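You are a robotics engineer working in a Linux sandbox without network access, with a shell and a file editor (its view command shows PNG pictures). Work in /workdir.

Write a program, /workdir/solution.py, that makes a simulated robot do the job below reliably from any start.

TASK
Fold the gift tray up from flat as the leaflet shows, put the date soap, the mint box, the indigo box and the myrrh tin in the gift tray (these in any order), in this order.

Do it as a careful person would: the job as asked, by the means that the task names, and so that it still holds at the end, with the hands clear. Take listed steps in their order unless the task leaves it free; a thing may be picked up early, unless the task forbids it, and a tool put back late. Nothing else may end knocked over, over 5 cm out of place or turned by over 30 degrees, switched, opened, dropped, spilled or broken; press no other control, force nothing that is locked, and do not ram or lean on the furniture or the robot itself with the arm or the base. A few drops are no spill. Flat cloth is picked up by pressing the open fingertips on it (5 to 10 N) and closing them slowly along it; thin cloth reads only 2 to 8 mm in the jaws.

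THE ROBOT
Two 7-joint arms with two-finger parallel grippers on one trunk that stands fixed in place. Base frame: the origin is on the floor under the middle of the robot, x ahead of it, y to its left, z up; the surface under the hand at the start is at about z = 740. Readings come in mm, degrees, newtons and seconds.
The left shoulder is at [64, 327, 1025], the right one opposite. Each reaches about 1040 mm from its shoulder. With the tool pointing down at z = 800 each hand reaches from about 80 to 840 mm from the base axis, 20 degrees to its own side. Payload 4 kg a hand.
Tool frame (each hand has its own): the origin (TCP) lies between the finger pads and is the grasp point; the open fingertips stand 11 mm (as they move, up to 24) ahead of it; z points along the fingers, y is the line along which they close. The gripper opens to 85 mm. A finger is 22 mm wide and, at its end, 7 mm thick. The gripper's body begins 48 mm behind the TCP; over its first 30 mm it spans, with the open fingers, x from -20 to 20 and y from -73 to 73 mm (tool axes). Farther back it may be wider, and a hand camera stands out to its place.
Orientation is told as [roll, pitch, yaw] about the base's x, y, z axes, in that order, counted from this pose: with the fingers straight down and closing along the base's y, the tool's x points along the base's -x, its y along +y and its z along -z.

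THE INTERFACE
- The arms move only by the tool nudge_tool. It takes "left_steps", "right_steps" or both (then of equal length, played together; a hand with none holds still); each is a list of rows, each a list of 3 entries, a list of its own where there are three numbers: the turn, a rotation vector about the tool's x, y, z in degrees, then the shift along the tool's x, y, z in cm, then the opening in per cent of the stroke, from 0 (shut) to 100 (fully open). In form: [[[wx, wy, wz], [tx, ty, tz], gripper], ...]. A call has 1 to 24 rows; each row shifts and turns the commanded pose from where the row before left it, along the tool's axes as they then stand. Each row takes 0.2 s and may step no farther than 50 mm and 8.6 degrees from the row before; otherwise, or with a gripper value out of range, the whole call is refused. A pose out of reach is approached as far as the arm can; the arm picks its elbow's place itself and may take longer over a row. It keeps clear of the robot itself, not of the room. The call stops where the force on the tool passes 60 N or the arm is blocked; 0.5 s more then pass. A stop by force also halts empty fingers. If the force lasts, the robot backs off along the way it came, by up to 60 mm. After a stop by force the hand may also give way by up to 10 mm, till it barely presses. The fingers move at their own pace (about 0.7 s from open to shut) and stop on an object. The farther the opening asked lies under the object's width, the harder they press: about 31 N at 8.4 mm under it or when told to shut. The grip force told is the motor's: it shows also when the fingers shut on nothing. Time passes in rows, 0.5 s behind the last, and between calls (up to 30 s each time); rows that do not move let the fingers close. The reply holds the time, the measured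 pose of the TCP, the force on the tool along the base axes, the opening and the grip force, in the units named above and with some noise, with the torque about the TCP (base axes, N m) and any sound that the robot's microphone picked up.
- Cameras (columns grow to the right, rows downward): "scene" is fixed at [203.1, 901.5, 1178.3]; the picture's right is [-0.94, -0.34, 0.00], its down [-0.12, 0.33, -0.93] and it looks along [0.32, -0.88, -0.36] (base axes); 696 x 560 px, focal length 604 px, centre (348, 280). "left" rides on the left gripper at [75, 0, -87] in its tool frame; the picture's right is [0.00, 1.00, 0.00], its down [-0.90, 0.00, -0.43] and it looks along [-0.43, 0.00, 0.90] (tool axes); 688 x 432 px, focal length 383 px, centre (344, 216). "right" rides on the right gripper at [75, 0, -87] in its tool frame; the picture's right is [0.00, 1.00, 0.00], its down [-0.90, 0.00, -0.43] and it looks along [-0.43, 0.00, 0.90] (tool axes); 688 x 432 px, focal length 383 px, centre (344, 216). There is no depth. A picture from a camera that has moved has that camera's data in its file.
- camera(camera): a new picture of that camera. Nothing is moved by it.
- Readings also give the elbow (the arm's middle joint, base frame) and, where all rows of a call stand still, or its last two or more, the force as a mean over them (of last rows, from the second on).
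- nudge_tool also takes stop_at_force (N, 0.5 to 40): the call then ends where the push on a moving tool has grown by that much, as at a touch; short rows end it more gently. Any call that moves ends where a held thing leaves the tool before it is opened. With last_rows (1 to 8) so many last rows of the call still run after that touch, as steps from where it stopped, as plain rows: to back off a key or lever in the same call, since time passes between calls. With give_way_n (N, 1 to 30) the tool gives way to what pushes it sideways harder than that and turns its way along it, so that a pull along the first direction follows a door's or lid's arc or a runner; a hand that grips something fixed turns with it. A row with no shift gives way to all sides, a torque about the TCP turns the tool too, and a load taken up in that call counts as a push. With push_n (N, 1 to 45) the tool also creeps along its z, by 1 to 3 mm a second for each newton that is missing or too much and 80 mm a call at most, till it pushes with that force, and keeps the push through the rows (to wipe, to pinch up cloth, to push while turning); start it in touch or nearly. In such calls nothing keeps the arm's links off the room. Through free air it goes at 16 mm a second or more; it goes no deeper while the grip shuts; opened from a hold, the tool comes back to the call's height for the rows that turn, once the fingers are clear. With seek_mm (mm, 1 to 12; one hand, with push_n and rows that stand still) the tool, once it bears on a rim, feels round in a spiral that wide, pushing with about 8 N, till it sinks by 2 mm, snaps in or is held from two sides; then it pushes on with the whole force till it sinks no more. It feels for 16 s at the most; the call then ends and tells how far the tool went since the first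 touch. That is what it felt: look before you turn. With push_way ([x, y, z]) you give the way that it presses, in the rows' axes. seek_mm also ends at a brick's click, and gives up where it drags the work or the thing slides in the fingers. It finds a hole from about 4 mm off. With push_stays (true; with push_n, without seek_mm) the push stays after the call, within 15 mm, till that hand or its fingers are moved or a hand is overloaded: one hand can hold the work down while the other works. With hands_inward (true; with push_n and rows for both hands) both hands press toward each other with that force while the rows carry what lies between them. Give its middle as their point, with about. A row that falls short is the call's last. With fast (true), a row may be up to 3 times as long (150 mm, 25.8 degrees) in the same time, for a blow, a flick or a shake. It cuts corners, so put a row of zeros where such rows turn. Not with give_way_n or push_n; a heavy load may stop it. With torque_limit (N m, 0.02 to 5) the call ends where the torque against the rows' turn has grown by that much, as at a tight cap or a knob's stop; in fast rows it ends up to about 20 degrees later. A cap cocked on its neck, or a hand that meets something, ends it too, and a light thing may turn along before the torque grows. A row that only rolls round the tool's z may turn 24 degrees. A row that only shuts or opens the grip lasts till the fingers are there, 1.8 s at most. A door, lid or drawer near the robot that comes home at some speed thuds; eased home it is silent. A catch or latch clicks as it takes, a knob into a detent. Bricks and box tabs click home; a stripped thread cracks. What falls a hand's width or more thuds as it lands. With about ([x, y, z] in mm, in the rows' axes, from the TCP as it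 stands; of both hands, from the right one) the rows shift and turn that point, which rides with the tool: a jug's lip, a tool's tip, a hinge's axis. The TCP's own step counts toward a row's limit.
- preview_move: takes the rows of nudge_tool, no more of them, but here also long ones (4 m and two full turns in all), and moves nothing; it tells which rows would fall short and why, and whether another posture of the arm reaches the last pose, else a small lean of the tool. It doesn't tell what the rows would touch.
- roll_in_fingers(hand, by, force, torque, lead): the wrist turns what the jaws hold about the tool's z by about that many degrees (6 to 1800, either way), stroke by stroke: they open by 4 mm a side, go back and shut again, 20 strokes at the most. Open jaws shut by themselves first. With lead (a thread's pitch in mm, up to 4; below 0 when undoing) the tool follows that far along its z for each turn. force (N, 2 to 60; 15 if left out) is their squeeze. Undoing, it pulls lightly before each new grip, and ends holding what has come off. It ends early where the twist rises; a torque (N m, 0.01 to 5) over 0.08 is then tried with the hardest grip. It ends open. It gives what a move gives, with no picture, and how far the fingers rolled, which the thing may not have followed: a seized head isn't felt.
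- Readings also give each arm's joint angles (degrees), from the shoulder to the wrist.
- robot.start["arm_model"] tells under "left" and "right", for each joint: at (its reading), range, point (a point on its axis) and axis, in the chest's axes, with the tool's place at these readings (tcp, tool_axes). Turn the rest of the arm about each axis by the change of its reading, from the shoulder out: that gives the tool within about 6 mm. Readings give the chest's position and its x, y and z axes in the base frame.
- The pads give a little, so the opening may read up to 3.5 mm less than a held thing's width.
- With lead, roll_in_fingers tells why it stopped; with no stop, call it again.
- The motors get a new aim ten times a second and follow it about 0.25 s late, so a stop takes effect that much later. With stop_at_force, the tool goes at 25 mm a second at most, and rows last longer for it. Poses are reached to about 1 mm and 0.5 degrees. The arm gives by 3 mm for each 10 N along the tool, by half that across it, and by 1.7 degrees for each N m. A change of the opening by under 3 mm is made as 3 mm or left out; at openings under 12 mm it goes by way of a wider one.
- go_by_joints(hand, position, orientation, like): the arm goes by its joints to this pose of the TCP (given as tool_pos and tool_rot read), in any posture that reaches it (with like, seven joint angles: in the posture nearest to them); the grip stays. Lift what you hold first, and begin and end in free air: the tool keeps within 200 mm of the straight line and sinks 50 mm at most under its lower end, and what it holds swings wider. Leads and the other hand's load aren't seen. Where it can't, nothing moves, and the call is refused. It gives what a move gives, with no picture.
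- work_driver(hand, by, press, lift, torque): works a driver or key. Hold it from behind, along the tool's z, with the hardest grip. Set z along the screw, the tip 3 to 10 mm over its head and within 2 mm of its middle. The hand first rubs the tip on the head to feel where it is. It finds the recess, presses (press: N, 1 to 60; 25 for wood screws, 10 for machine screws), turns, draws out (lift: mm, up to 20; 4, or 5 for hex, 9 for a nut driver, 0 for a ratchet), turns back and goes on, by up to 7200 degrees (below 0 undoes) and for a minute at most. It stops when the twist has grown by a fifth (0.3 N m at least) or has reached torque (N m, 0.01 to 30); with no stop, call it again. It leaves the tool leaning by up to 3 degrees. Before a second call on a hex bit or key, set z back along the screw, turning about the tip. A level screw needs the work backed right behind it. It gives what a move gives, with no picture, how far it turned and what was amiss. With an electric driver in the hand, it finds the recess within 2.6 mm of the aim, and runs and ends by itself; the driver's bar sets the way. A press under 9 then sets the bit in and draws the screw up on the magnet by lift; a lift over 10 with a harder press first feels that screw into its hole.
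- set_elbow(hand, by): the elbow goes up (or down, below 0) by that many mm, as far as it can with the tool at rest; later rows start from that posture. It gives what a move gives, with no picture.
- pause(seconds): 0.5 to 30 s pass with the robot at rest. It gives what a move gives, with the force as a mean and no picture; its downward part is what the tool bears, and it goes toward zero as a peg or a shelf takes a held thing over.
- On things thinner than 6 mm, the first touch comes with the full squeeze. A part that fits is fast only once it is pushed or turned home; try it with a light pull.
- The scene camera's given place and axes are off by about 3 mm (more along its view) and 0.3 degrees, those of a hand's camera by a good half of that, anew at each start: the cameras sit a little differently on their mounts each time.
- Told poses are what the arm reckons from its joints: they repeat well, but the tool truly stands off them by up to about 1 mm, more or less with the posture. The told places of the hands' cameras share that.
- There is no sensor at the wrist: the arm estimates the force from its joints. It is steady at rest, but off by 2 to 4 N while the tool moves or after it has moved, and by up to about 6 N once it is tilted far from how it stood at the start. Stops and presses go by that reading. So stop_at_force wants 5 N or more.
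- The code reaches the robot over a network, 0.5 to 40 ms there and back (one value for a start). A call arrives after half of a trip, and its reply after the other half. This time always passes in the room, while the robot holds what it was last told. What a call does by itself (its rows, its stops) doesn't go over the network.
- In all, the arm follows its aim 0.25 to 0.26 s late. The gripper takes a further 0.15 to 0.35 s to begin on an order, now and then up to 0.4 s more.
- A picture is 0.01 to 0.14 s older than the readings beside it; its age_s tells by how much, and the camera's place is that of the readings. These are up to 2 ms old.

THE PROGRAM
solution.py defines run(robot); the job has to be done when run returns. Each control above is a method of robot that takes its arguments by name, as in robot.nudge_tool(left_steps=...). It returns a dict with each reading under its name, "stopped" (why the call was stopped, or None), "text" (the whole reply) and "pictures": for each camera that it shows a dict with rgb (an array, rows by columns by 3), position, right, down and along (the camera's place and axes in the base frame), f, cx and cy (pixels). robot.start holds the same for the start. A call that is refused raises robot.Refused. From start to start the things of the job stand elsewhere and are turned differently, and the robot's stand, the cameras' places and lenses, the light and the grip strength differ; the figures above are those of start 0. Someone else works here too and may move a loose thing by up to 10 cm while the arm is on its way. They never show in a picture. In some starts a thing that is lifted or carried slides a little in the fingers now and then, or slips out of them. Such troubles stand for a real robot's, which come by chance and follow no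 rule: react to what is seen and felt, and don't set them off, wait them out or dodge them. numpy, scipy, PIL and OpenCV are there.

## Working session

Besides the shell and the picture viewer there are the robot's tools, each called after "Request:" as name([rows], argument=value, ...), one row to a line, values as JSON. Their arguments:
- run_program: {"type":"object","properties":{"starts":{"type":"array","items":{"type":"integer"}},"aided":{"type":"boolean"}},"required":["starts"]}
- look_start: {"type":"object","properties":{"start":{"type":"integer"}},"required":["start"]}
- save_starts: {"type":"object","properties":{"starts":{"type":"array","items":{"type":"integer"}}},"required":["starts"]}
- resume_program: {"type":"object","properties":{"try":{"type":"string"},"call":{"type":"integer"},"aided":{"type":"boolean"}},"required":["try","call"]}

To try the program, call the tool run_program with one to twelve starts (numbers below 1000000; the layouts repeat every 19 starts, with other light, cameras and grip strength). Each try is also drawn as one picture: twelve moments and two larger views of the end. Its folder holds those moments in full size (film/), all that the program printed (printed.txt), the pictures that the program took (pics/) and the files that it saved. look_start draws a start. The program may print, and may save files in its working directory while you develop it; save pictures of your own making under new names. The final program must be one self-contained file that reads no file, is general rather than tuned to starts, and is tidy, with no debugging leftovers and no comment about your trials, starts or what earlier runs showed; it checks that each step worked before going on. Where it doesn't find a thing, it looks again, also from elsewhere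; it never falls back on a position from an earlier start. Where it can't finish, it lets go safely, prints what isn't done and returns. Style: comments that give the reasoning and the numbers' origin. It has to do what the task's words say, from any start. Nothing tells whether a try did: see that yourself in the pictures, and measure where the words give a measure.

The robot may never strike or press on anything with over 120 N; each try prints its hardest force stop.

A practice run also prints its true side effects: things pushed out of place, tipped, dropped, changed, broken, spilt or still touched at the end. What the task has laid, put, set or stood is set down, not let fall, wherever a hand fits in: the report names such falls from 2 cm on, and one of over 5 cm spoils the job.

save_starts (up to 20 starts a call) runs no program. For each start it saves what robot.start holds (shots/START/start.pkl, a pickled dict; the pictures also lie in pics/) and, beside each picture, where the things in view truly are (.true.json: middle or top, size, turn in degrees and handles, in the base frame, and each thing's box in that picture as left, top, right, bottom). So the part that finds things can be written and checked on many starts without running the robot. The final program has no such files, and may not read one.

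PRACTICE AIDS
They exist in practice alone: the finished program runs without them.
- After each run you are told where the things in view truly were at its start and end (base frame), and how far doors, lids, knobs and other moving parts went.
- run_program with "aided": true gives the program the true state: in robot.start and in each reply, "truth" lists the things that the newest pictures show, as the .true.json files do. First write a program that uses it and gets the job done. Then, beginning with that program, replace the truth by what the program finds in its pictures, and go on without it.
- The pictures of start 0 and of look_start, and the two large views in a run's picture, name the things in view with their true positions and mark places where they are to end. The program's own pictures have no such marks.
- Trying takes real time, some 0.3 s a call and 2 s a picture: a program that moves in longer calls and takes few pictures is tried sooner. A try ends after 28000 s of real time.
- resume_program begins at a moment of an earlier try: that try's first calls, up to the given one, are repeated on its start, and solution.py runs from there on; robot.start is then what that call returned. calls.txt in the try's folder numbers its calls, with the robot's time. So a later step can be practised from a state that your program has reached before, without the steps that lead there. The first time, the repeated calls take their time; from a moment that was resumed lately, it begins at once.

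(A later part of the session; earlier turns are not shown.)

Request:
run_program(starts=[66,67,68,69,70,71,72,74,75])

```text
start 66: the program ran to its end; ended at 979 s after 593 calls; force stops 0; side effects: none; picture: runs/052_start66/film.png
truly, at the start (base frame, mm): gift tray middle [573.0, 94.0, 741.0], turned -85.0 degrees; date soap middle [578.0, 492.0, 757.0], turned 111.0 degrees; gift tray inside top [576.0, 94.0, 742.0], turned -85.0 degrees; mint box middle [380.0, 494.0, 762.0], turned 22.0 degrees; indigo box middle [730.0, -66.0, 755.0], turned -158.0 degrees; myrrh tin middle [557.0, -197.0, 756.0], turned -151.0 degrees; gift tray left inner wall middle [555.0, 281.0, 741.0], turned to 0.0 degrees (shut 90.0, open 0.0); gift tray left wall top middle [558.0, 253.0, 741.0], turned to 0.0 degrees (shut 90.0, open 0.0); gift tray left front ear middle [470.0, 218.0, 741.0], turned to 0.0 degrees (shut 90.0, open 0.0); gift tray left outer wall middle [560.0, 225.0, 741.0], turned to 0.0 degrees (shut 90.0, open 0.0); gift tray right front ear middle [494.0, -47.0, 741.0], turned to 0.0 degrees (shut 90.0, open 0.0); gift tray right inner wall middle [590.0, -94.0, 741.0], turned to 0.0 degrees (shut 90.0, open 0.0); gift tray right wall top middle [587.0, -66.0, 741.0], turned to 0.0 degrees (shut 90.0, open 0.0); gift tray left back ear middle [651.0, 234.0, 741.0], turned to 0.0 degrees (shut 90.0, open 0.0); gift tray right outer wall middle [585.0, -38.0, 741.0], turned to 0.0 degrees (shut 90.0, open 0.0); gift tray front wall middle [481.0, 85.0, 741.0], turned to 0.0 degrees (shut 90.0, open 0.0)
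truly, at the end (base frame, mm): gift tray middle [461.0, 11.0, 741.0], turned -82.0 degrees; date soap middle [486.0, 58.0, 759.0], turned 98.0 degrees; gift tray inside top [465.0, 12.0, 742.0], turned -82.0 degrees; mint box middle [426.0, 50.0, 764.0], turned 8.0 degrees; indigo box middle [497.0, -26.0, 757.0], turned -172.0 degrees; myrrh tin middle [436.0, -35.0, 758.0], turned -144.0 degrees; gift tray left wall top middle [447.0, 114.0, 793.0], turned to 88.6 degrees (shut 90.0, open 0.0); gift tray right wall top middle [476.0, -91.0, 793.0], turned to 88.9 degrees (shut 90.0, open 0.0); gift tray left outer wall middle [447.0, 116.0, 767.0], turned to 89.5 degrees (shut 90.0, open 0.0); gift tray left front ear middle [410.0, 109.0, 766.0], turned to 89.6 degrees (shut 90.0, open 0.0); gift tray left inner wall middle [447.0, 111.0, 768.0], turned to 90.6 degrees (shut 90.0, open 0.0); gift tray left back ear middle [484.0, 119.0, 766.0], turned to 89.6 degrees (shut 90.0, open 0.0); gift tray right front ear middle [439.0, -96.0, 766.0], turned to 89.6 degrees (shut 90.0, open 0.0)
truly, parts that move: gift tray left inner wall turns from 90 (shut) to 0 (open) degrees: 0 at the start, -0.1 to 105.3 on the way, 90.6 at the end; gift tray left wall top turns from 90 (shut) to 0 (open) degrees: 0 at the start, 0 to 103.9 on the way, 88.6 at the end; gift tray left front ear turns from 90 (shut) to 0 (open) degrees: 0 at the start, -35.9 to 146 on the way, 89.6 at the end; gift tray left outer wall turns from 90 (shut) to 0 (open) degrees: 0 at the start, -0.1 to 90.5 on the way, 89.5 at the end; gift tray right front ear turns from 90 (shut) to 0 (open) degrees: 0 at the start, -35.9 to 152.5 on the way, 89.6 at the end; gift tray right inner wall turns from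 90 (shut) to 0 (open) degrees: 0 at the start, -0.2 to 105.9 on the way, 90.3 at the end; gift tray right wall top turns from 90 (shut) to 0 (open) degrees: 0 at the start, -0.4 to 102.7 on the way, 88.9 at the end; gift tray left back ear turns from 90 (shut) to 0 (open) degrees: 0 at the start, -27.7 to 145.9 on the way, 89.6 at the end
bring the blank to the table's edge: the indigo box is not between the fingers
The tray is folded and packed.

start 67: the program ran to its end; ended at 933 s after 587 calls; force stops 0; side effects: none; picture: runs/052_start67/film.png
truly, at the start (base frame, mm): gift tray middle [428.0, -67.0, 741.0], turned -85.0 degrees; date soap middle [495.0, 238.0, 757.0], turned 50.0 degrees; gift tray inside top [432.0, -67.0, 742.0], turned -85.0 degrees; mint box middle [334.0, 251.0, 762.0], turned -35.0 degrees; indigo box middle [630.0, -288.0, 755.0], turned 143.0 degrees; myrrh tin middle [413.0, -368.0, 756.0], turned -63.0 degrees; gift tray left back ear middle [506.0, 73.0, 741.0], turned to 0.0 degrees (shut 90.0, open 0.0); gift tray left inner wall middle [412.0, 120.0, 741.0], turned to 0.0 degrees (shut 90.0, open 0.0); gift tray left wall top middle [414.0, 93.0, 741.0], turned to 0.0 degrees (shut 90.0, open 0.0); gift tray left outer wall middle [416.0, 64.0, 741.0], turned to 0.0 degrees (shut 90.0, open 0.0); gift tray right outer wall middle [439.0, -199.0, 741.0], turned to 0.0 degrees (shut 90.0, open 0.0); gift tray right wall top middle [441.0, -227.0, 741.0], turned to 0.0 degrees (shut 90.0, open 0.0); gift tray right inner wall middle [444.0, -255.0, 741.0], turned to 0.0 degrees (shut 90.0, open 0.0); gift tray right front ear middle [349.0, -207.0, 741.0], turned to 0.0 degrees (shut 90.0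, open 0.0); gift tray left front ear middle [326.0, 57.0, 741.0], turned to 0.0 degrees (shut 90.0, open 0.0); gift tray back wall middle [519.0, -59.0, 741.0], turned to 0.0 degrees (shut 90.0, open 0.0)
truly, at the end (base frame, mm): gift tray middle [390.0, 0.0, 741.0], turned -88.0 degrees; date soap middle [420.0, 44.0, 759.0], turned 2.0 degrees; gift tray inside top [394.0, 0.0, 742.0], turned -88.0 degrees; mint box middle [357.0, 41.0, 764.0], turned -88.0 degrees; indigo box middle [423.0, -40.0, 757.0], turned -178.0 degrees; myrrh tin middle [361.0, -43.0, 758.0], turned -61.0 degrees; gift tray right wall top middle [394.0, -104.0, 793.0], turned to 89.0 degrees (shut 90.0, open 0.0); gift tray left wall top middle [386.0, 104.0, 793.0], turned to 88.5 degrees (shut 90.0, open 0.0); gift tray right outer wall middle [394.0, -106.0, 767.0], turned to 89.5 degrees (shut 90.0, open 0.0); gift tray left outer wall middle [386.0, 106.0, 767.0], turned to 89.5 degrees (shut 90.0, open 0.0); gift tray right front ear middle [357.0, -105.0, 766.0], turned to 89.6 degrees (shut 90.0, open 0.0); gift tray right inner wall middle [394.0, -101.0, 768.0], turned to 90.2 degrees (shut 90.0, open 0.0); gift tray left inner wall middle [386.0, 101.0, 768.0], turned to 90.7 degrees (shut 90.0, open 0.0); gift tray left front ear middle [349.0, 102.0, 766.0], turned to 89.6 degrees (shut 90.0, open 0.0); gift tray left back ear middle [423.0, 105.0, 766.0], turned to 89.6 degrees (shut 90.0, open 0.0); gift tray right back ear middle [431.0, -102.0, 766.0], turned to 89.6 degrees (shut 90.0, open 0.0)
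truly, parts that move: gift tray left back ear turns from 90 (shut) to 0 (open) degrees: 0 at the start, -27.7 to 145.9 on the way, 89.6 at the end; gift tray left inner wall turns from 90 (shut) to 0 (open) degrees: 0 at the start, 0 to 105.4 on the way, 90.7 at the end; gift tray left wall top turns from 90 (shut) to 0 (open) degrees: 0 at the start, 0 to 103.7 on the way, 88.5 at the end; gift tray left outer wall turns from 90 (shut) to 0 (open) degrees: 0 at the start, 0 to 90.5 on the way, 89.5 at the end; gift tray right outer wall turns from 90 (shut) to 0 (open) degrees: 0 at the start, 0 to 91.2 on the way, 89.5 at the end; gift tray right wall top turns from 90 (shut) to 0 (open) degrees: 0 at the start, -0.4 to 102.4 on the way, 89 at the end; gift tray right inner wall turns from 90 (shut) to 0 (open) degrees: 0 at the start, -0.2 to 94 on the way, 90.2 at the end; gift tray right front ear turns from 90 (shut) to 0 (open) degrees: 0 at the start, -27.7 to 152.2 on the way, 89.6 at the end
bring the blank to the table's edge: the left hand met something at [334. 254. 795.]
The tray is folded and packed.

start 68: the program ran to its end; ended at 829 s after 498 calls; force stops 0; side effects: none; picture: runs/052_start68/film.png
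truly, at the start (base frame, mm): gift tray middle [407.0, -12.0, 741.0], turned -54.0 degrees; date soap middle [484.0, 187.0, 757.0], turned 24.0 degrees; gift tray inside top [410.0, -10.0, 742.0], turned -54.0 degrees; mint box middle [287.0, 224.0, 762.0], turned -169.0 degrees; indigo box middle [508.0, -349.0, 755.0], turned -129.0 degrees; myrrh tin middle [296.0, -398.0, 756.0], turned 124.0 degrees; leaflet middle [686.0, 67.0, 873.0], turned -82.0 degrees; gift tray right inner wall middle [518.0, -164.0, 741.0], turned to 0.0 degrees (shut 90.0, open 0.0); gift tray left back ear middle [401.0, 148.0, 741.0], turned to 0.0 degrees (shut 90.0, open 0.0); gift tray right wall top middle [502.0, -142.0, 741.0], turned to 0.0 degrees (shut 90.0, open 0.0); gift tray back wall middle [481.0, 42.0, 741.0], turned to 0.0 degrees (shut 90.0, open 0.0); gift tray right front ear middle [412.0, -173.0, 741.0], turned to 0.0 degrees (shut 90.0, open 0.0); gift tray right outer wall middle [485.0, -119.0, 741.0], turned to 0.0 degrees (shut 90.0, open 0.0); gift tray left outer wall middle [329.0, 94.0, 741.0], turned to 0.0 degrees (shut 90.0, open 0.0); gift tray right back ear middle [558.0, -66.0, 741.0], turned to 0.0 degrees (shut 90.0, open 0.0); gift tray left wall top middle [312.0, 117.0, 741.0], turned to 0.0 degrees (shut 90.0, open 0.0)
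truly, at the end (base frame, mm): gift tray middle [389.0, -1.0, 741.0], turned -91.0 degrees; date soap middle [420.0, 39.0, 759.0], turned -2.0 degrees; gift tray inside top [393.0, -1.0, 742.0], turned -91.0 degrees; mint box middle [360.0, 41.0, 764.0], turned 178.0 degrees; indigo box middle [419.0, -45.0, 757.0], turned -91.0 degrees; myrrh tin middle [358.0, -43.0, 758.0], turned 123.0 degrees; gift tray right wall top middle [387.0, -105.0, 793.0], turned to 87.8 degrees (shut 90.0, open 0.0); gift tray left wall top middle [391.0, 103.0, 793.0], turned to 88.5 degrees (shut 90.0, open 0.0); gift tray right outer wall middle [387.0, -107.0, 767.0], turned to 89.5 degrees (shut 90.0, open 0.0); gift tray left outer wall middle [391.0, 105.0, 767.0], turned to 89.5 degrees (shut 90.0, open 0.0); gift tray right inner wall middle [387.0, -102.0, 768.0], turned to 91.3 degrees (shut 90.0, open 0.0); gift tray left inner wall middle [391.0, 100.0, 768.0], turned to 90.7 degrees (shut 90.0, open 0.0); gift tray left front ear middle [354.0, 103.0, 766.0], turned to 89.6 degrees (shut 90.0, open 0.0); gift tray right front ear middle [350.0, -104.0, 766.0], turned to 89.6 degrees (shut 90.0, open 0.0); gift tray left back ear middle [428.0, 102.0, 766.0], turned to 89.6 degrees (shut 90.0, open 0.0)
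truly, parts that move: gift tray right inner wall turns from 90 (shut) to 0 (open) degrees: 0 at the start, -0.1 to 105.5 on the way, 91.3 at the end; gift tray left back ear turns from 90 (shut) to 0 (open) degrees: 0 at the start, -33.8 to 147.3 on the way, 89.6 at the end; gift tray right wall top turns from 90 (shut) to 0 (open) degrees: 0 at the start, -0.2 to 103.5 on the way, 87.8 at the end; gift tray back wall turns from 90 (shut) to 0 (open) degrees: 0 at the start, 0 to 151.3 on the way, 89.8 at the end; gift tray right front ear turns from 90 (shut) to 0 (open) degrees: 0 at the start, -35.4 to 151.9 on the way, 89.6 at the end; gift tray right outer wall turns from 90 (shut) to 0 (open) degrees: 0 at the start, -0.1 to 90.5 on the way, 89.5 at the end; gift tray left outer wall turns from 90 (shut) to 0 (open) degrees: 0 at the start, -0.1 to 90.5 on the way, 89.5 at the end; gift tray right back ear turns from 90 (shut) to 0 (open) degrees: 0 at the start, -33.8 to 139.2 on the way, 89.6 at the end
bring the blank to the table's edge: the left hand met something at [487. 189. 788.]
The tray is folded and packed.

start 69: the program ran to its end; ended at 753 s after 435 calls; force stops 0; side effects: none; picture: runs/052_start69/film.png
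truly, at the start (base frame, mm): gift tray middle [427.0, -37.0, 741.0], turned -86.0 degrees; date soap middle [363.0, 244.0, 757.0], turned 7.0 degrees; gift tray inside top [431.0, -37.0, 742.0], turned -86.0 degrees; mint box middle [527.0, 226.0, 762.0], turned 10.0 degrees; indigo box middle [521.0, -366.0, 755.0], turned 8.0 degrees; myrrh tin middle [672.0, -286.0, 756.0], turned -109.0 degrees; gift tray left back ear middle [508.0, 102.0, 741.0], turned to 0.0 degrees (shut 90.0, open 0.0); gift tray left inner wall middle [414.0, 151.0, 741.0], turned to 0.0 degrees (shut 90.0, open 0.0); gift tray left wall top middle [416.0, 123.0, 741.0], turned to 0.0 degrees (shut 90.0, open 0.0); gift tray left outer wall middle [418.0, 95.0, 741.0], turned to 0.0 degrees (shut 90.0, open 0.0); gift tray back wall middle [519.0, -30.0, 741.0], turned to 0.0 degrees (shut 90.0, open 0.0); gift tray right inner wall middle [441.0, -225.0, 741.0], turned to 0.0 degrees (shut 90.0, open 0.0); gift tray right wall top middle [439.0, -197.0, 741.0], turned to 0.0 degrees (shut 90.0, open 0.0); gift tray left front ear middle [328.0, 89.0, 741.0], turned to 0.0 degrees (shut 90.0, open 0.0); gift tray right outer wall middle [437.0, -169.0, 741.0], turned to 0.0 degrees (shut 90.0, open 0.0); gift tray right back ear middle [527.0, -163.0, 741.0], turned to 0.0 degrees (shut 90.0, open 0.0)
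truly, at the end (base frame, mm): gift tray middle [417.0, 6.0, 741.0], turned -84.0 degrees; date soap middle [443.0, 49.0, 759.0], turned 6.0 degrees; gift tray inside top [421.0, 6.0, 742.0], turned -84.0 degrees; mint box middle [381.0, 43.0, 764.0], turned 6.0 degrees; indigo box middle [452.0, -32.0, 757.0], turned 7.0 degrees; myrrh tin middle [390.0, -39.0, 758.0], turned -107.0 degrees; gift tray left wall top middle [406.0, 109.0, 793.0], turned to 88.5 degrees (shut 90.0, open 0.0); gift tray right wall top middle [428.0, -97.0, 793.0], turned to 87.3 degrees (shut 90.0, open 0.0); gift tray left outer wall middle [406.0, 111.0, 767.0], turned to 89.5 degrees (shut 90.0, open 0.0); gift tray left inner wall middle [406.0, 106.0, 768.0], turned to 90.7 degrees (shut 90.0, open 0.0); gift tray left front ear middle [369.0, 105.0, 766.0], turned to 89.6 degrees (shut 90.0, open 0.0); gift tray left back ear middle [443.0, 113.0, 766.0], turned to 89.6 degrees (shut 90.0, open 0.0); gift tray right front ear middle [392.0, -101.0, 766.0], turned to 89.6 degrees (shut 90.0, open 0.0); gift tray right outer wall middle [429.0, -100.0, 767.0], turned to 89.5 degrees (shut 90.0, open 0.0); gift tray right inner wall middle [428.0, -95.0, 768.0], turned to 91.9 degrees (shut 90.0, open 0.0)
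truly, parts that move: gift tray left back ear turns from 90 (shut) to 0 (open) degrees: 0 at the start, -27.4 to 146.7 on the way, 89.6 at the end; gift tray left inner wall turns from 90 (shut) to 0 (open) degrees: 0 at the start, -0.4 to 106 on the way, 90.7 at the end; gift tray left wall top turns from 90 (shut) to 0 (open) degrees: 0 at the start, 0 to 103.9 on the way, 88.5 at the end; gift tray left outer wall turns from 90 (shut) to 0 (open) degrees: 0 at the start, 0 to 90.5 on the way, 89.5 at the end; gift tray back wall turns from 90 (shut) to 0 (open) degrees: 0 at the start, 0 to 148.8 on the way, 89.5 at the end; gift tray right inner wall turns from 90 (shut) to 0 (open) degrees: 0 at the start, -0.3 to 100.4 on the way, 91.9 at the end; gift tray right wall top turns from 90 (shut) to 0 (open) degrees: 0 at the start, 0 to 103.4 on the way, 87.3 at the end; gift tray left front ear turns from 90 (shut) to 0 (open) degrees: 0 at the start, -30.2 to 146.5 on the way, 89.6 at the end
The tray is folded and packed.

start 70: the program ran to its end; ended at 788 s after 454 calls; force stops 0; side effects: none; picture: runs/052_start70/film.png
truly, at the start (base frame, mm): gift tray middle [478.0, 60.0, 741.0], turned -46.0 degrees; date soap middle [461.0, 331.0, 757.0], turned -23.0 degrees; gift tray inside top [481.0, 63.0, 742.0], turned -46.0 degrees; mint box middle [630.0, 154.0, 762.0], turned -109.0 degrees; indigo box middle [640.0, -190.0, 755.0], turned -86.0 degrees; myrrh tin middle [610.0, -304.0, 756.0], turned -128.0 degrees; gift tray right front ear middle [505.0, -98.0, 741.0], turned to 0.0 degrees (shut 90.0, open 0.0); gift tray left back ear middle [452.0, 219.0, 741.0], turned to 0.0 degrees (shut 90.0, open 0.0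); gift tray right inner wall middle [608.0, -76.0, 741.0], turned to 0.0 degrees (shut 90.0, open 0.0); gift tray right wall top middle [589.0, -56.0, 741.0], turned to 0.0 degrees (shut 90.0, open 0.0); gift tray right outer wall middle [569.0, -35.0, 741.0], turned to 0.0 degrees (shut 90.0, open 0.0); gift tray left outer wall middle [387.0, 155.0, 741.0], turned to 0.0 degrees (shut 90.0, open 0.0); gift tray left wall top middle [367.0, 176.0, 741.0], turned to 0.0 degrees (shut 90.0, open 0.0); gift tray left inner wall middle [348.0, 196.0, 741.0], turned to 0.0 degrees (shut 90.0, open 0.0); gift tray back wall middle [545.0, 124.0, 741.0], turned to 0.0 degrees (shut 90.0, open 0.0); gift tray front wall middle [412.0, -4.0, 741.0], turned to 0.0 degrees (shut 90.0, open 0.0)
truly, at the end (base frame, mm): gift tray middle [393.0, 14.0, 741.0], turned -83.0 degrees; date soap middle [419.0, 59.0, 759.0], turned 7.0 degrees; gift tray inside top [397.0, 14.0, 742.0], turned -83.0 degrees; mint box middle [358.0, 52.0, 764.0], turned -83.0 degrees; indigo box middle [429.0, -24.0, 757.0], turned -83.0 degrees; myrrh tin middle [368.0, -32.0, 758.0], turned -120.0 degrees; gift tray left wall top middle [380.0, 117.0, 793.0], turned to 89.1 degrees (shut 90.0, open 0.0); gift tray right wall top middle [406.0, -89.0, 793.0], turned to 87.4 degrees (shut 90.0, open 0.0); gift tray left outer wall middle [380.0, 119.0, 767.0], turned to 89.5 degrees (shut 90.0, open 0.0); gift tray left inner wall middle [381.0, 114.0, 768.0], turned to 90.1 degrees (shut 90.0, open 0.0); gift tray left back ear middle [417.0, 121.0, 766.0], turned to 89.6 degrees (shut 90.0, open 0.0); gift tray left front ear middle [344.0, 112.0, 766.0], turned to 89.6 degrees (shut 90.0, open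 0.0); gift tray right front ear middle [369.0, -93.0, 766.0], turned to 89.6 degrees (shut 90.0, open 0.0); gift tray right outer wall middle [406.0, -91.0, 767.0], turned to 89.5 degrees (shut 90.0, open 0.0); gift tray right inner wall middle [406.0, -86.0, 768.0], turned to 91.8 degrees (shut 90.0, open 0.0)
truly, parts that move: gift tray right front ear turns from 90 (shut) to 0 (open) degrees: 0 at the start, -32.2 to 151.1 on the way, 89.6 at the end; gift tray left back ear turns from 90 (shut) to 0 (open) degrees: 0 at the start, -27.7 to 146.1 on the way, 89.6 at the end; gift tray right inner wall turns from 90 (shut) to 0 (open) degrees: 0 at the start, 0 to 96.6 on the way, 91.8 at the end; gift tray right wall top turns from 90 (shut) to 0 (open) degrees: 0 at the start, 0 to 103.7 on the way, 87.4 at the end; gift tray right outer wall turns from 90 (shut) to 0 (open) degrees: 0 at the start, 0 to 90.8 on the way, 89.5 at the end; gift tray left outer wall turns from 90 (shut) to 0 (open) degrees: 0 at the start, 0 to 90.5 on the way, 89.5 at the end; gift tray left wall top turns from 90 (shut) to 0 (open) degrees: 0 at the start, 0 to 103.9 on the way, 89.1 at the end; gift tray left inner wall turns from 90 (shut) to 0 (open) degrees: 0 at the start, 0 to 95.2 on the way, 90.1 at the end
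The tray is folded and packed.

start 71: the program ran to its end; ended at 960 s after 562 calls; force stops 0; side effects: none; picture: runs/052_start71/film.png
truly, at the start (base frame, mm): gift tray middle [389.0, -177.0, 741.0], turned 60.0 degrees; date soap middle [389.0, 197.0, 757.0], turned 119.0 degrees; gift tray inside top [385.0, -175.0, 742.0], turned 60.0 degrees; mint box middle [482.0, 103.0, 762.0], turned 14.0 degrees; indigo box middle [378.0, -464.0, 755.0], turned 152.0 degrees; myrrh tin middle [464.0, -384.0, 756.0], turned -18.0 degrees; leaflet middle [676.0, -187.0, 873.0], turned -104.0 degrees; gift tray right inner wall middle [484.0, -15.0, 741.0], turned to 0.0 degrees (shut 90.0, open 0.0); gift tray left front ear middle [399.0, -337.0, 741.0], turned to 0.0 degrees (shut 90.0, open 0.0); gift tray right wall top middle [470.0, -39.0, 741.0], turned to 0.0 degrees (shut 90.0, open 0.0); gift tray right front ear middle [534.0, -109.0, 741.0], turned to 0.0 degrees (shut 90.0, open 0.0); gift tray right outer wall middle [456.0, -63.0, 741.0], turned to 0.0 degrees (shut 90.0, open 0.0); gift tray right back ear middle [378.0, -17.0, 741.0], turned to 0.0 degrees (shut 90.0, open 0.0); gift tray front wall middle [468.0, -224.0, 741.0], turned to 0.0 degrees (shut 90.0, open 0.0); gift tray left wall top middle [307.0, -315.0, 741.0], turned to 0.0 degrees (shut 90.0, open 0.0); gift tray left outer wall middle [322.0, -291.0, 741.0], turned to 0.0 degrees (shut 90.0, open 0.0)
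truly, at the end (base frame, mm): gift tray middle [390.0, -8.0, 741.0], turned 87.0 degrees; date soap middle [423.0, 33.0, 759.0], turned 88.0 degrees; gift tray inside top [386.0, -8.0, 742.0], turned 87.0 degrees; mint box middle [362.0, 37.0, 764.0], turned -3.0 degrees; indigo box middle [418.0, -53.0, 757.0], turned 177.0 degrees; myrrh tin middle [356.0, -48.0, 758.0], turned -21.0 degrees; gift tray left wall top middle [385.0, -112.0, 793.0], turned to 88.5 degrees (shut 90.0, open 0.0); gift tray right wall top middle [395.0, 96.0, 793.0], turned to 88.3 degrees (shut 90.0, open 0.0); gift tray left outer wall middle [384.0, -114.0, 767.0], turned to 89.5 degrees (shut 90.0, open 0.0); gift tray left inner wall middle [385.0, -109.0, 768.0], turned to 90.7 degrees (shut 90.0, open 0.0); gift tray left back ear middle [348.0, -110.0, 766.0], turned to 89.6 degrees (shut 90.0, open 0.0); gift tray right outer wall middle [395.0, 98.0, 767.0], turned to 89.5 degrees (shut 90.0, open 0.0); gift tray right back ear middle [358.0, 97.0, 766.0], turned to 89.6 degrees (shut 90.0, open 0.0); gift tray right inner wall middle [395.0, 93.0, 768.0], turned to 90.9 degrees (shut 90.0, open 0.0); gift tray right front ear middle [432.0, 94.0, 766.0], turned to 89.6 degrees (shut 90.0, open 0.0)
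truly, parts that move: gift tray right inner wall turns from 90 (shut) to 0 (open) degrees: 0 at the start, -0.2 to 103.8 on the way, 90.9 at the end; gift tray left front ear turns from 90 (shut) to 0 (open) degrees: 0 at the start, -29.1 to 138.7 on the way, 89.6 at the end; gift tray right wall top turns from 90 (shut) to 0 (open) degrees: 0 at the start, 0 to 103.6 on the way, 88.3 at the end; gift tray right front ear turns from 90 (shut) to 0 (open) degrees: 0 at the start, -29.1 to 145.5 on the way, 89.6 at the end; gift tray right outer wall turns from 90 (shut) to 0 (open) degrees: 0 at the start, 0 to 90.5 on the way, 89.5 at the end; gift tray right back ear turns from 90 (shut) to 0 (open) degrees: 0 at the start, -44.7 to 143.5 on the way, 89.6 at the end; gift tray front wall turns from 90 (shut) to 0 (open) degrees: 0 at the start, 0 to 150.4 on the way, 89.4 at the end; gift tray left wall top turns from 90 (shut) to 0 (open) degrees: 0 at the start, -0.1 to 103.3 on the way, 88.5 at the end
bring the blank to the table's edge: the date soap is not between the fingers
The tray is folded and packed.

start 72: the program ran to its end; ended at 765 s after 436 calls; force stops 0; side effects: none; picture: runs/052_start72/film.png
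truly, at the start (base frame, mm): gift tray middle [559.0, -31.0, 741.0], turned -92.0 degrees; date soap middle [620.0, 257.0, 757.0], turned -129.0 degrees; gift tray inside top [563.0, -31.0, 742.0], turned -92.0 degrees; mint box middle [424.0, 388.0, 762.0], turned -97.0 degrees; indigo box middle [515.0, -325.0, 755.0], turned 132.0 degrees; myrrh tin middle [651.0, -351.0, 756.0], turned -28.0 degrees; gift tray left inner wall middle [565.0, 157.0, 741.0], turned to 0.0 degrees (shut 90.0, open 0.0); gift tray left wall top middle [564.0, 130.0, 741.0], turned to 0.0 degrees (shut 90.0, open 0.0); gift tray left front ear middle [473.0, 105.0, 741.0], turned to 0.0 degrees (shut 90.0, open 0.0); gift tray left outer wall middle [563.0, 101.0, 741.0], turned to 0.0 degrees (shut 90.0, open 0.0); gift tray right inner wall middle [554.0, -219.0, 741.0], turned to 0.0 degrees (shut 90.0, open 0.0); gift tray right wall top middle [555.0, -191.0, 741.0], turned to 0.0 degrees (shut 90.0, open 0.0); gift tray right front ear middle [465.0, -161.0, 741.0], turned to 0.0 degrees (shut 90.0, open 0.0); gift tray right outer wall middle [555.0, -163.0, 741.0], turned to 0.0 degrees (shut 90.0, open 0.0); gift tray left back ear middle [654.0, 99.0, 741.0], turned to 0.0 degrees (shut 90.0, open 0.0); gift tray right back ear middle [646.0, -166.0, 741.0], turned to 0.0 degrees (shut 90.0, open 0.0)
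truly, at the end (base frame, mm): gift tray middle [449.0, 12.0, 741.0], turned -82.0 degrees; date soap middle [474.0, 58.0, 759.0], turned -172.0 degrees; gift tray inside top [453.0, 12.0, 742.0], turned -82.0 degrees; mint box middle [415.0, 50.0, 764.0], turned -82.0 degrees; indigo box middle [486.0, -26.0, 757.0], turned -172.0 degrees; myrrh tin middle [423.0, -35.0, 758.0], turned -20.0 degrees; gift tray left wall top middle [435.0, 115.0, 793.0], turned to 87.3 degrees (shut 90.0, open 0.0); gift tray right wall top middle [463.0, -91.0, 793.0], turned to 88.6 degrees (shut 90.0, open 0.0); gift tray left outer wall middle [435.0, 117.0, 767.0], turned to 89.5 degrees (shut 90.0, open 0.0); gift tray left front ear middle [399.0, 110.0, 766.0], turned to 89.6 degrees (shut 90.0, open 0.0); gift tray left inner wall middle [436.0, 112.0, 768.0], turned to 91.9 degrees (shut 90.0, open 0.0); gift tray left back ear middle [472.0, 119.0, 766.0], turned to 89.6 degrees (shut 90.0, open 0.0); gift tray right front ear middle [426.0, -96.0, 766.0], turned to 89.6 degrees (shut 90.0, open 0.0); gift tray right outer wall middle [463.0, -93.0, 767.0], turned to 89.5 degrees (shut 90.0, open 0.0)
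truly, parts that move: gift tray left inner wall turns from 90 (shut) to 0 (open) degrees: 0 at the start, 0 to 102.7 on the way, 91.9 at the end; gift tray left wall top turns from 90 (shut) to 0 (open) degrees: 0 at the start, 0 to 103.8 on the way, 87.3 at the end; gift tray left front ear turns from 90 (shut) to 0 (open) degrees: 0 at the start, -40.7 to 146.6 on the way, 89.6 at the end; gift tray left outer wall turns from 90 (shut) to 0 (open) degrees: 0 at the start, 0 to 90.5 on the way, 89.5 at the end; gift tray right inner wall turns from 90 (shut) to 0 (open) degrees: 0 at the start, 0 to 101.7 on the way, 90.6 at the end; gift tray right wall top turns from 90 (shut) to 0 (open) degrees: 0 at the start, 0 to 103.6 on the way, 88.6 at the end; gift tray right front ear turns from 90 (shut) to 0 (open) degrees: 0 at the start, -40.7 to 152.4 on the way, 89.6 at the end; gift tray right outer wall turns from 90 (shut) to 0 (open) degrees: 0 at the start, 0 to 90.6 on the way, 89.5 at the end
The tray is folded and packed.

start 74: the program ran to its end; ended at 869 s after 504 calls; force stops 0; side effects: none; picture: runs/052_start74/film.png
truly, at the start (base frame, mm): gift tray middle [382.0, 42.0, 741.0], turned -88.0 degrees; date soap middle [279.0, 362.0, 757.0], turned -91.0 degrees; gift tray inside top [386.0, 42.0, 742.0], turned -88.0 degrees; mint box middle [549.0, 277.0, 762.0], turned -51.0 degrees; indigo box middle [458.0, -225.0, 755.0], turned 114.0 degrees; myrrh tin middle [621.0, -304.0, 756.0], turned 82.0 degrees; gift tray left back ear middle [468.0, 178.0, 741.0], turned to 0.0 degrees (shut 90.0, open 0.0); gift tray left inner wall middle [375.0, 230.0, 741.0], turned to 0.0 degrees (shut 90.0, open 0.0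); gift tray left wall top middle [376.0, 202.0, 741.0], turned to 0.0 degrees (shut 90.0, open 0.0); gift tray left outer wall middle [377.0, 174.0, 741.0], turned to 0.0 degrees (shut 90.0, open 0.0); gift tray right back ear middle [478.0, -87.0, 741.0], turned to 0.0 degrees (shut 90.0, open 0.0); gift tray back wall middle [474.0, 46.0, 741.0], turned to 0.0 degrees (shut 90.0, open 0.0); gift tray right inner wall middle [389.0, -146.0, 741.0], turned to 0.0 degrees (shut 90.0, open 0.0); gift tray right wall top middle [388.0, -118.0, 741.0], turned to 0.0 degrees (shut 90.0, open 0.0); gift tray right outer wall middle [387.0, -90.0, 741.0], turned to 0.0 degrees (shut 90.0, open 0.0); gift tray left front ear middle [287.0, 172.0, 741.0], turned to 0.0 degrees (shut 90.0, open 0.0)
truly, at the end (base frame, mm): gift tray middle [390.0, 24.0, 741.0], turned -83.0 degrees; date soap middle [417.0, 69.0, 759.0], turned -83.0 degrees; gift tray inside top [394.0, 24.0, 742.0], turned -83.0 degrees; mint box middle [354.0, 62.0, 764.0], turned -82.0 degrees; indigo box middle [426.0, -14.0, 757.0], turned 98.0 degrees; myrrh tin middle [366.0, -22.0, 758.0], turned 90.0 degrees; gift tray left wall top middle [377.0, 127.0, 793.0], turned to 88.4 degrees (shut 90.0, open 0.0); gift tray left outer wall middle [377.0, 129.0, 767.0], turned to 89.5 degrees (shut 90.0, open 0.0); gift tray right wall top middle [403.0, -79.0, 793.0], turned to 88.4 degrees (shut 90.0, open 0.0); gift tray left inner wall middle [377.0, 124.0, 768.0], turned to 90.8 degrees (shut 90.0, open 0.0); gift tray left back ear middle [414.0, 131.0, 766.0], turned to 89.6 degrees (shut 90.0, open 0.0); gift tray left front ear middle [340.0, 122.0, 766.0], turned to 89.6 degrees (shut 90.0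, open 0.0); gift tray right front ear middle [366.0, -84.0, 766.0], turned to 89.6 degrees (shut 90.0, open 0.0); gift tray right outer wall middle [404.0, -82.0, 767.0], turned to 89.5 degrees (shut 90.0, open 0.0); gift tray right inner wall middle [403.0, -77.0, 768.0], turned to 90.8 degrees (shut 90.0, open 0.0)
truly, parts that move: gift tray left back ear turns from 90 (shut) to 0 (open) degrees: 0 at the start, -27.7 to 147 on the way, 89.6 at the end; gift tray left inner wall turns from 90 (shut) to 0 (open) degrees: 0 at the start, -0.3 to 104.6 on the way, 90.8 at the end; gift tray left wall top turns from 90 (shut) to 0 (open) degrees: 0 at the start, 0 to 103.8 on the way, 88.4 at the end; gift tray left outer wall turns from 90 (shut) to 0 (open) degrees: 0 at the start, 0 to 90.5 on the way, 89.5 at the end; gift tray right back ear turns from 90 (shut) to 0 (open) degrees: 0 at the start, -27.7 to 140.9 on the way, 89.6 at the end; gift tray back wall turns from 90 (shut) to 0 (open) degrees: 0 at the start, 0 to 150.1 on the way, 89.6 at the end; gift tray right inner wall turns from 90 (shut) to 0 (open) degrees: 0 at the start, -0.1 to 105.6 on the way, 90.8 at the end; gift tray right wall top turns from 90 (shut) to 0 (open) degrees: 0 at the start, -0.3 to 103.8 on the way, 88.4 at the end
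The tray is folded and packed.

start 75: the program ran to its end; ended at 903 s after 533 calls; force stops 0; side effects: none; picture: runs/052_start75/film.png
truly, at the start (base frame, mm): gift tray middle [598.0, 83.0, 741.0], turned -95.0 degrees; date soap middle [439.0, 107.0, 757.0], turned -42.0 degrees; gift tray inside top [602.0, 82.0, 742.0], turned -95.0 degrees; mint box middle [626.0, 362.0, 762.0], turned 174.0 degrees; indigo box middle [548.0, -230.0, 755.0], turned -54.0 degrees; myrrh tin middle [664.0, -205.0, 756.0], turned -44.0 degrees; gift tray left front ear middle [519.0, 222.0, 741.0], turned to 0.0 degrees (shut 90.0, open 0.0); gift tray left outer wall middle [609.0, 214.0, 741.0], turned to 0.0 degrees (shut 90.0, open 0.0); gift tray left wall top middle [612.0, 242.0, 741.0], turned to 0.0 degrees (shut 90.0, open 0.0); gift tray left inner wall middle [614.0, 270.0, 741.0], turned to 0.0 degrees (shut 90.0, open 0.0); gift tray front wall middle [506.0, 90.0, 741.0], turned to 0.0 degrees (shut 90.0, open 0.0); gift tray left back ear middle [699.0, 207.0, 741.0], turned to 0.0 degrees (shut 90.0, open 0.0); gift tray right front ear middle [497.0, -42.0, 741.0], turned to 0.0 degrees (shut 90.0, open 0.0); gift tray right inner wall middle [582.0, -105.0, 741.0], turned to 0.0 degrees (shut 90.0, open 0.0); gift tray right wall top middle [584.0, -77.0, 741.0], turned to 0.0 degrees (shut 90.0, open 0.0); gift tray back wall middle [690.0, 75.0, 741.0], turned to 0.0 degrees (shut 90.0, open 0.0)
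truly, at the end (base frame, mm): gift tray middle [468.0, 3.0, 741.0], turned -87.0 degrees; date soap middle [498.0, 46.0, 759.0], turned -87.0 degrees; gift tray inside top [472.0, 3.0, 742.0], turned -87.0 degrees; mint box middle [436.0, 44.0, 764.0], turned -177.0 degrees; indigo box middle [501.0, -38.0, 757.0], turned 3.0 degrees; myrrh tin middle [440.0, -41.0, 758.0], turned -41.0 degrees; gift tray left wall top middle [463.0, 106.0, 793.0], turned to 87.4 degrees (shut 90.0, open 0.0); gift tray right wall top middle [474.0, -101.0, 793.0], turned to 87.8 degrees (shut 90.0, open 0.0); gift tray left front ear middle [426.0, 104.0, 766.0], turned to 89.6 degrees (shut 90.0, open 0.0); gift tray left outer wall middle [463.0, 109.0, 767.0], turned to 89.5 degrees (shut 90.0, open 0.0); gift tray right front ear middle [437.0, -103.0, 766.0], turned to 89.6 degrees (shut 90.0, open 0.0); gift tray left inner wall middle [463.0, 103.0, 768.0], turned to 91.8 degrees (shut 90.0, open 0.0); gift tray right outer wall middle [474.0, -103.0, 767.0], turned to 89.5 degrees (shut 90.0, open 0.0); gift tray right inner wall middle [474.0, -98.0, 768.0], turned to 91.4 degrees (shut 90.0, open 0.0)
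truly, parts that move: gift tray left front ear turns from 90 (shut) to 0 (open) degrees: 0 at the start, -39.7 to 145.6 on the way, 89.6 at the end; gift tray left outer wall turns from 90 (shut) to 0 (open) degrees: 0 at the start, -0.1 to 90.5 on the way, 89.5 at the end; gift tray left wall top turns from 90 (shut) to 0 (open) degrees: 0 at the start, 0 to 103.5 on the way, 87.4 at the end; gift tray left inner wall turns from 90 (shut) to 0 (open) degrees: 0 at the start, 0 to 106.3 on the way, 91.8 at the end; gift tray front wall turns from 90 (shut) to 0 (open) degrees: 0 at the start, 0 to 152.5 on the way, 89.3 at the end; gift tray left back ear turns from 90 (shut) to 0 (open) degrees: 0 at the start, -27.7 to 146.1 on the way, 89.6 at the end; gift tray right front ear turns from 90 (shut) to 0 (open) degrees: 0 at the start, -39.7 to 154 on the way, 89.6 at the end; gift tray right inner wall turns from 90 (shut) to 0 (open) degrees: 0 at the start, 0 to 95.8 on the way, 91.4 at the end
The tray is folded and packed.
```

```bash
cd /workdir && cat src/e_pack.py
```

```text
    # ------------------------------------------------------------ carrying

    def footprint(self, name):
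        return item_faces(name, self.items[name])[0]

    def gap(self, points, but):
        """How far these points are from the other items and from standing walls, at the least."""
        def distances(outline):
            return [-cv2.pointPolygonTest(np.float32(outline[:, :2]), (float(x), float(y)), True) for x, y, _ in points]
        gaps = [d for name in self.items if name != but for d in distances(self.footprint(name))]
        if self.tray['wall', 1] > 45:
            gaps += map(abs, distances(tray_panels(self.tray)[0]))
        return min(gaps, default=np.inf)

    def best_grasp(self, name):
        """The hand, its yaw, lean and pose: square to the item, with room for the fingers, and turned and leaning
        as little as may be. A hand turns freely toward the robot's middle, but not far away from it."""
        item, ways = self.items[name], []
        hand = self.hands[1 if item['y'] > 0 else -1]
        turns = range(-90, 91, 30) if is_round(item) else [wrap(item['yaw'], 90) + t for t in (-90, 0, 90)]
        for yaw in (t for t in turns if -50 < hand.side * t < 135):
            frame, span = Frame(item['x'], item['y'], yaw), span_of(item, yaw)
            room = self.gap(frame.world([(a, b * (span / 2 + out), 0)
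                                         for a in (-11, 11) for b in SIGNS for out in (2, 7, 12, 17, 22)]), name)
            cost = max(hand.side * yaw / 60, -hand.side * yaw / 30) + max(8 - room, 0)
            ways += [(cost + abs(lean) / 12, yaw, lean) for lean in range(-30, 31, 10)]
        for _, yaw, lean in sorted(ways):
            pose = grasp_pose(item, Frame(item['x'], item['y'], yaw), lean, OPEN)
            if hand.reaches(shifted(pose, -130 * pose.axes[:, 2]), pose, shifted(pose, 80 * Z)):
                return hand, yaw, lean, pose
        raise Trouble(f'the {name} is out of reach')

    def pick(self, name):
        """Takes the item, after a last look from just above it. Returns the hand, its yaw, and a function that
        gives the hand's pose for any frame in which the item is to stand."""
        for looked in range(4):
            hand, yaw, lean, pose = self.best_grasp(name)
            self.hands[-hand.side].retire()
            before = self.items[name]
            item, _ = find_item(hand.view(shifted(pose, -130 * pose.axes[:, 2])), name, self.edge, self.sizes(name))
            self.note('close look', name, item, yaw, lean)
            if not item and not looked:
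                self.survey()
                continue
            item = self.items[name] = item or before       # just seen from afar; from here a wall may hide it
            skew = 0 if is_round(item) else wrap(item['yaw'] - yaw, 90)
            if np.hypot(item['x'] - before['x'], item['y'] - before['y']) < 15 and abs(skew) < 15:
                break
        else:
            raise Trouble(f'the {name} does not stay in one place')
        yaw, span = yaw + skew, span_of(item, yaw + skew)

        def pose_in(frame):
            # 6 mm under its width the jaws press with 12 to 25 N: enough to carry it, and no dent.
            return grasp_pose(item, frame, lean, span)._replace(opening=span - 6)
        pose = pose_in(Frame(item['x'], item['y'], yaw))._replace(opening=span + 28)
        hand.travel(shifted(pose, -55 * pose.axes[:, 2]))
        hand.feel([pose], 10)
        hand.grip(span - 6)
        self.note('gripped', name, span, hand.read('opening'), hand.read('grip_force'))
        if not hand.holds() or hand.read('opening') > span + 4.5:
            hand.grip(span + 28)
            raise Trouble(f'the {name} is not between the fingers')
        hand.carrying = True
        return hand, yaw, pose_in

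    @contextmanager
    def holding(self, name):
        """Picks the item up; if there is trouble while it is still in the hand, it goes back where it stood."""
        hand = None
        try:
            hand, yaw, pose_in = self.pick(name)
            home = hand.aim
            yield hand, yaw, pose_in
        except Trouble:
            self.upset.add(name)
            if hand and hand.carrying:
                hand.wait(1)
                if hand.holds():
                    self.carry(hand, home, 80)
                    self.set_down(hand, home)
            raise

    def carry(self, hand, pose, height):
        """Up, across at that height (by way of the table's front half, clear of the leaflet), over the place."""
        hand.sync()
        end = shifted(pose, height * Z)
        start = shifted(hand.aim, max(end.at[2] - hand.aim.at[2], 0) * Z)
        behind = max(self.edge.local(start.at)[0] - 270, 0)
        for stop in [start] + [shifted(start, -behind * self.edge.axes[:, 0])] * int(behind > 0) + [end]:
            hand.travel(stop, step=25)
            if not hand.holds():
                raise Trouble('it slipped out of the fingers')

    def set_down(self, hand, pose):
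        """Lowers the item till it bears, lets go and withdraws. It may have slid down in the fingers."""
        hand.follow([shifted(pose, -6 * Z)], 10, stop_at_force=6)
        early = hand.aim.at[2] - pose.at[2]
        self.note('set down', early, hand.read('opening'), hand.read('grip_force'))
        if not hand.holds():
            raise Trouble('it slipped out of the fingers')
        if early > 24:
            raise Trouble('it came down on something')
        hand.carrying = False
        hand.grip(pose.opening + 20)
        hand.rise()

    def zone(self, goal):
        """The distance from all that the way to the goal and the folding sweep over, as a map of the table."""
        parts, way = [], self.slide_way(goal)
        for a, b in zip(way, way[1:]):
            for t in np.linspace(0, 1, 12):
                x, y, _ = a.origin + t * (b.origin - a.origin)
                parts += tray_panels(dict(self.tray, x=x, y=y, yaw=a.yaw + t * wrap(b.yaw - a.yaw)))
        for site in (goal, self.inner_site()):
            # Half sizes: the flaps; the fingers that roll them; those at the ears; those at the long walls.
            for a, b in ((70, 215), (45, 295), (122, 168), (155, 75)):
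                parts.append(site.world([(-a, -b, 0), (a, -b, 0), (a, b, 0), (-a, b, 0)]))
        swept = silhouette([(p[:, :2] - MAP_CORNER)[:, ::-1] / MAP_STEP for p in parts], self.bare.shape)
        return cv2.distanceTransform(np.uint8(swept == 0), cv2.DIST_L2, 5) * MAP_STEP

    def free_spot(self, name, zone):
        """The nearest bare place outside the zone, with room for the fingers and within easy reach."""
        here = frame_of(self.items[name]).origin
        shoulder = self.hands[1 if here[1] > 0 else -1].shoulder
        cells = np.argwhere((zone > 65) & (self.bare > 55))[::3] * MAP_STEP + MAP_CORNER
        for spot in sorted((np.append(c, TABLE) for c in cells), key=lambda spot: np.linalg.norm(spot - here)):
            if 55 < self.edge.local(spot)[0] < 300 and 290 < np.linalg.norm((spot - shoulder)[:2]) < 640 \
                    and self.gap([spot], name) > 85:
                yield spot

    def make_room(self, goal):
        """Sets aside the items that stand in the way."""
        zone = self.zone(goal)
        for name in list(self.items):
            outline = np.vstack([self.footprint(name), self.footprint(name).mean(0)])
            if map_coordinates(zone, ((outline[:, :2] - MAP_CORNER) / MAP_STEP).T, order=1, mode='nearest').min() > 12:
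                continue
            with self.holding(name) as (hand, yaw, pose_in):
                spot = next((s for s in self.free_spot(name, zone) if hand.reaches(pose_in(Frame(*s[:2], yaw)))), None)
                if spot is None:
                    raise Trouble(f'there is no free place for the {name}')
                pose, way = pose_in(Frame(*spot[:2], yaw)), np.linspace(hand.aim.at, spot, 30)
                crowded = self.gap(way, name) < 55 or self.tray['wall', 1] > 9
                self.carry(hand, pose, OVER_WALLS if crowded else 15)
                self.set_down(hand, pose)
            self.items[name].update(x=spot[0], y=spot[1])
            self.survey()

    # ------------------------------------------------------------ packing

    def inside(self, name):
        """Whether the item is seen standing in the tray, from above or, if need be, from two more places."""
        for side, b in ((1, 0), (-1, -60), (1, 60)):
            self.hands[-side].retire()
            view = self.hands[side].view(camera_pose(self.frame.world((-10, b, 330)), 20, self.edge.yaw))
            self.track([view])
            item, _ = find_item(view, name, self.edge, self.sizes(name), floor=2)
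            self.note('close look', name, item, 0, 0)
            # Its middle must be off the walls (the double end walls are 5 mm thicker) by half its least width.
            if item and (abs(self.frame.local(frame_of(item).origin)[:2]) < (HALF_A - 16, HALF_B - 21)).all():
                return True
        return False

    def put_in(self, name):
        """Two rows of two: 62 mm apart across the tray and 84 mm along it, where the fingers need room."""
        free = [slot for slot in ((31, 42), (-31, 42), (31, -42), (-31, -42)) if slot not in self.packed.values()]
        with self.holding(name) as (hand, _, pose_in):
            slot = max(free, key=lambda s: hand.side * s[1])

            def place(a, b):
                return shifted(pose_in(Frame(*self.frame.world((a, b, 0))[:2], self.tray['yaw'])), 2 * Z)
            # The tray may have been moved meanwhile; from over the near row the camera sees its rim.
            self.carry(hand, place(-31, slot[1]), OVER_WALLS)
            self.track([hand.view()])
            self.carry(hand, place(*slot), OVER_WALLS)
            self.set_down(hand, place(*slot))
        self.packed[name] = slot
        del self.items[name]

    def pack(self, name):
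        if name not in self.packed:
            self.put_in(name)
        if not self.inside(name):
            del self.packed[name]
            raise Trouble(f'the {name} is not in the tray')

    # ------------------------------------------------------------ the whole

    def to_edge(self):
        self.slide(self.edge_site(), 8)
        self.rest()
        self.calibrate()

    def steps(self):
        """The leaflet's order: long walls, ears, end flaps. Each step skips what it finds done."""
        ends = ((-1, 'right'), (1, 'left'))
        return ([('bring the blank to the table\'s edge', self.to_edge),
                 ('raise the far wall off the table', self.start_far_wall),
                 ('fold the near wall', self.fold_wall, -1), ('fold the far wall', self.fold_wall, 1)]
                + [(f'fold the {word} ears', self.fold_ears, end) for end, word in ends]
                + [(f'close the {word} end', self.close_end, end) for end, word in ends]
                + [(f'{verb} the {name}', self.pack, name) for verb in ('pack', 'check') for name in SIZES])

    def attempt(self, what, step, *args):
        """Looks around and does the step; after trouble the hands let go, and it begins anew from what is seen."""
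        for _ in range(5):
            try:
                self.survey()
                step(*args)
                self.doubt = []
                return True
            except (Trouble, self.robot.Refused) as trouble:
                print(f'{what}: {trouble}')
                self.note('trouble', what, trouble)
                # The hand that presses the card down goes last.
                for hand in sorted(self.hands.values(), key=lambda h: abs(h.read('contact_force')[2])):
                    hand.let_go()
        return False


def run(robot):
    job = Job(robot)
    todo = job.steps()
    while todo and job.attempt(*todo[0]):
        todo.pop(0)
    with suppress(Trouble, robot.Refused):
        job.rest()
    print('Not done: ' + '; '.join(step[0] for step in todo) if todo else 'The tray is folded and packed.')
```

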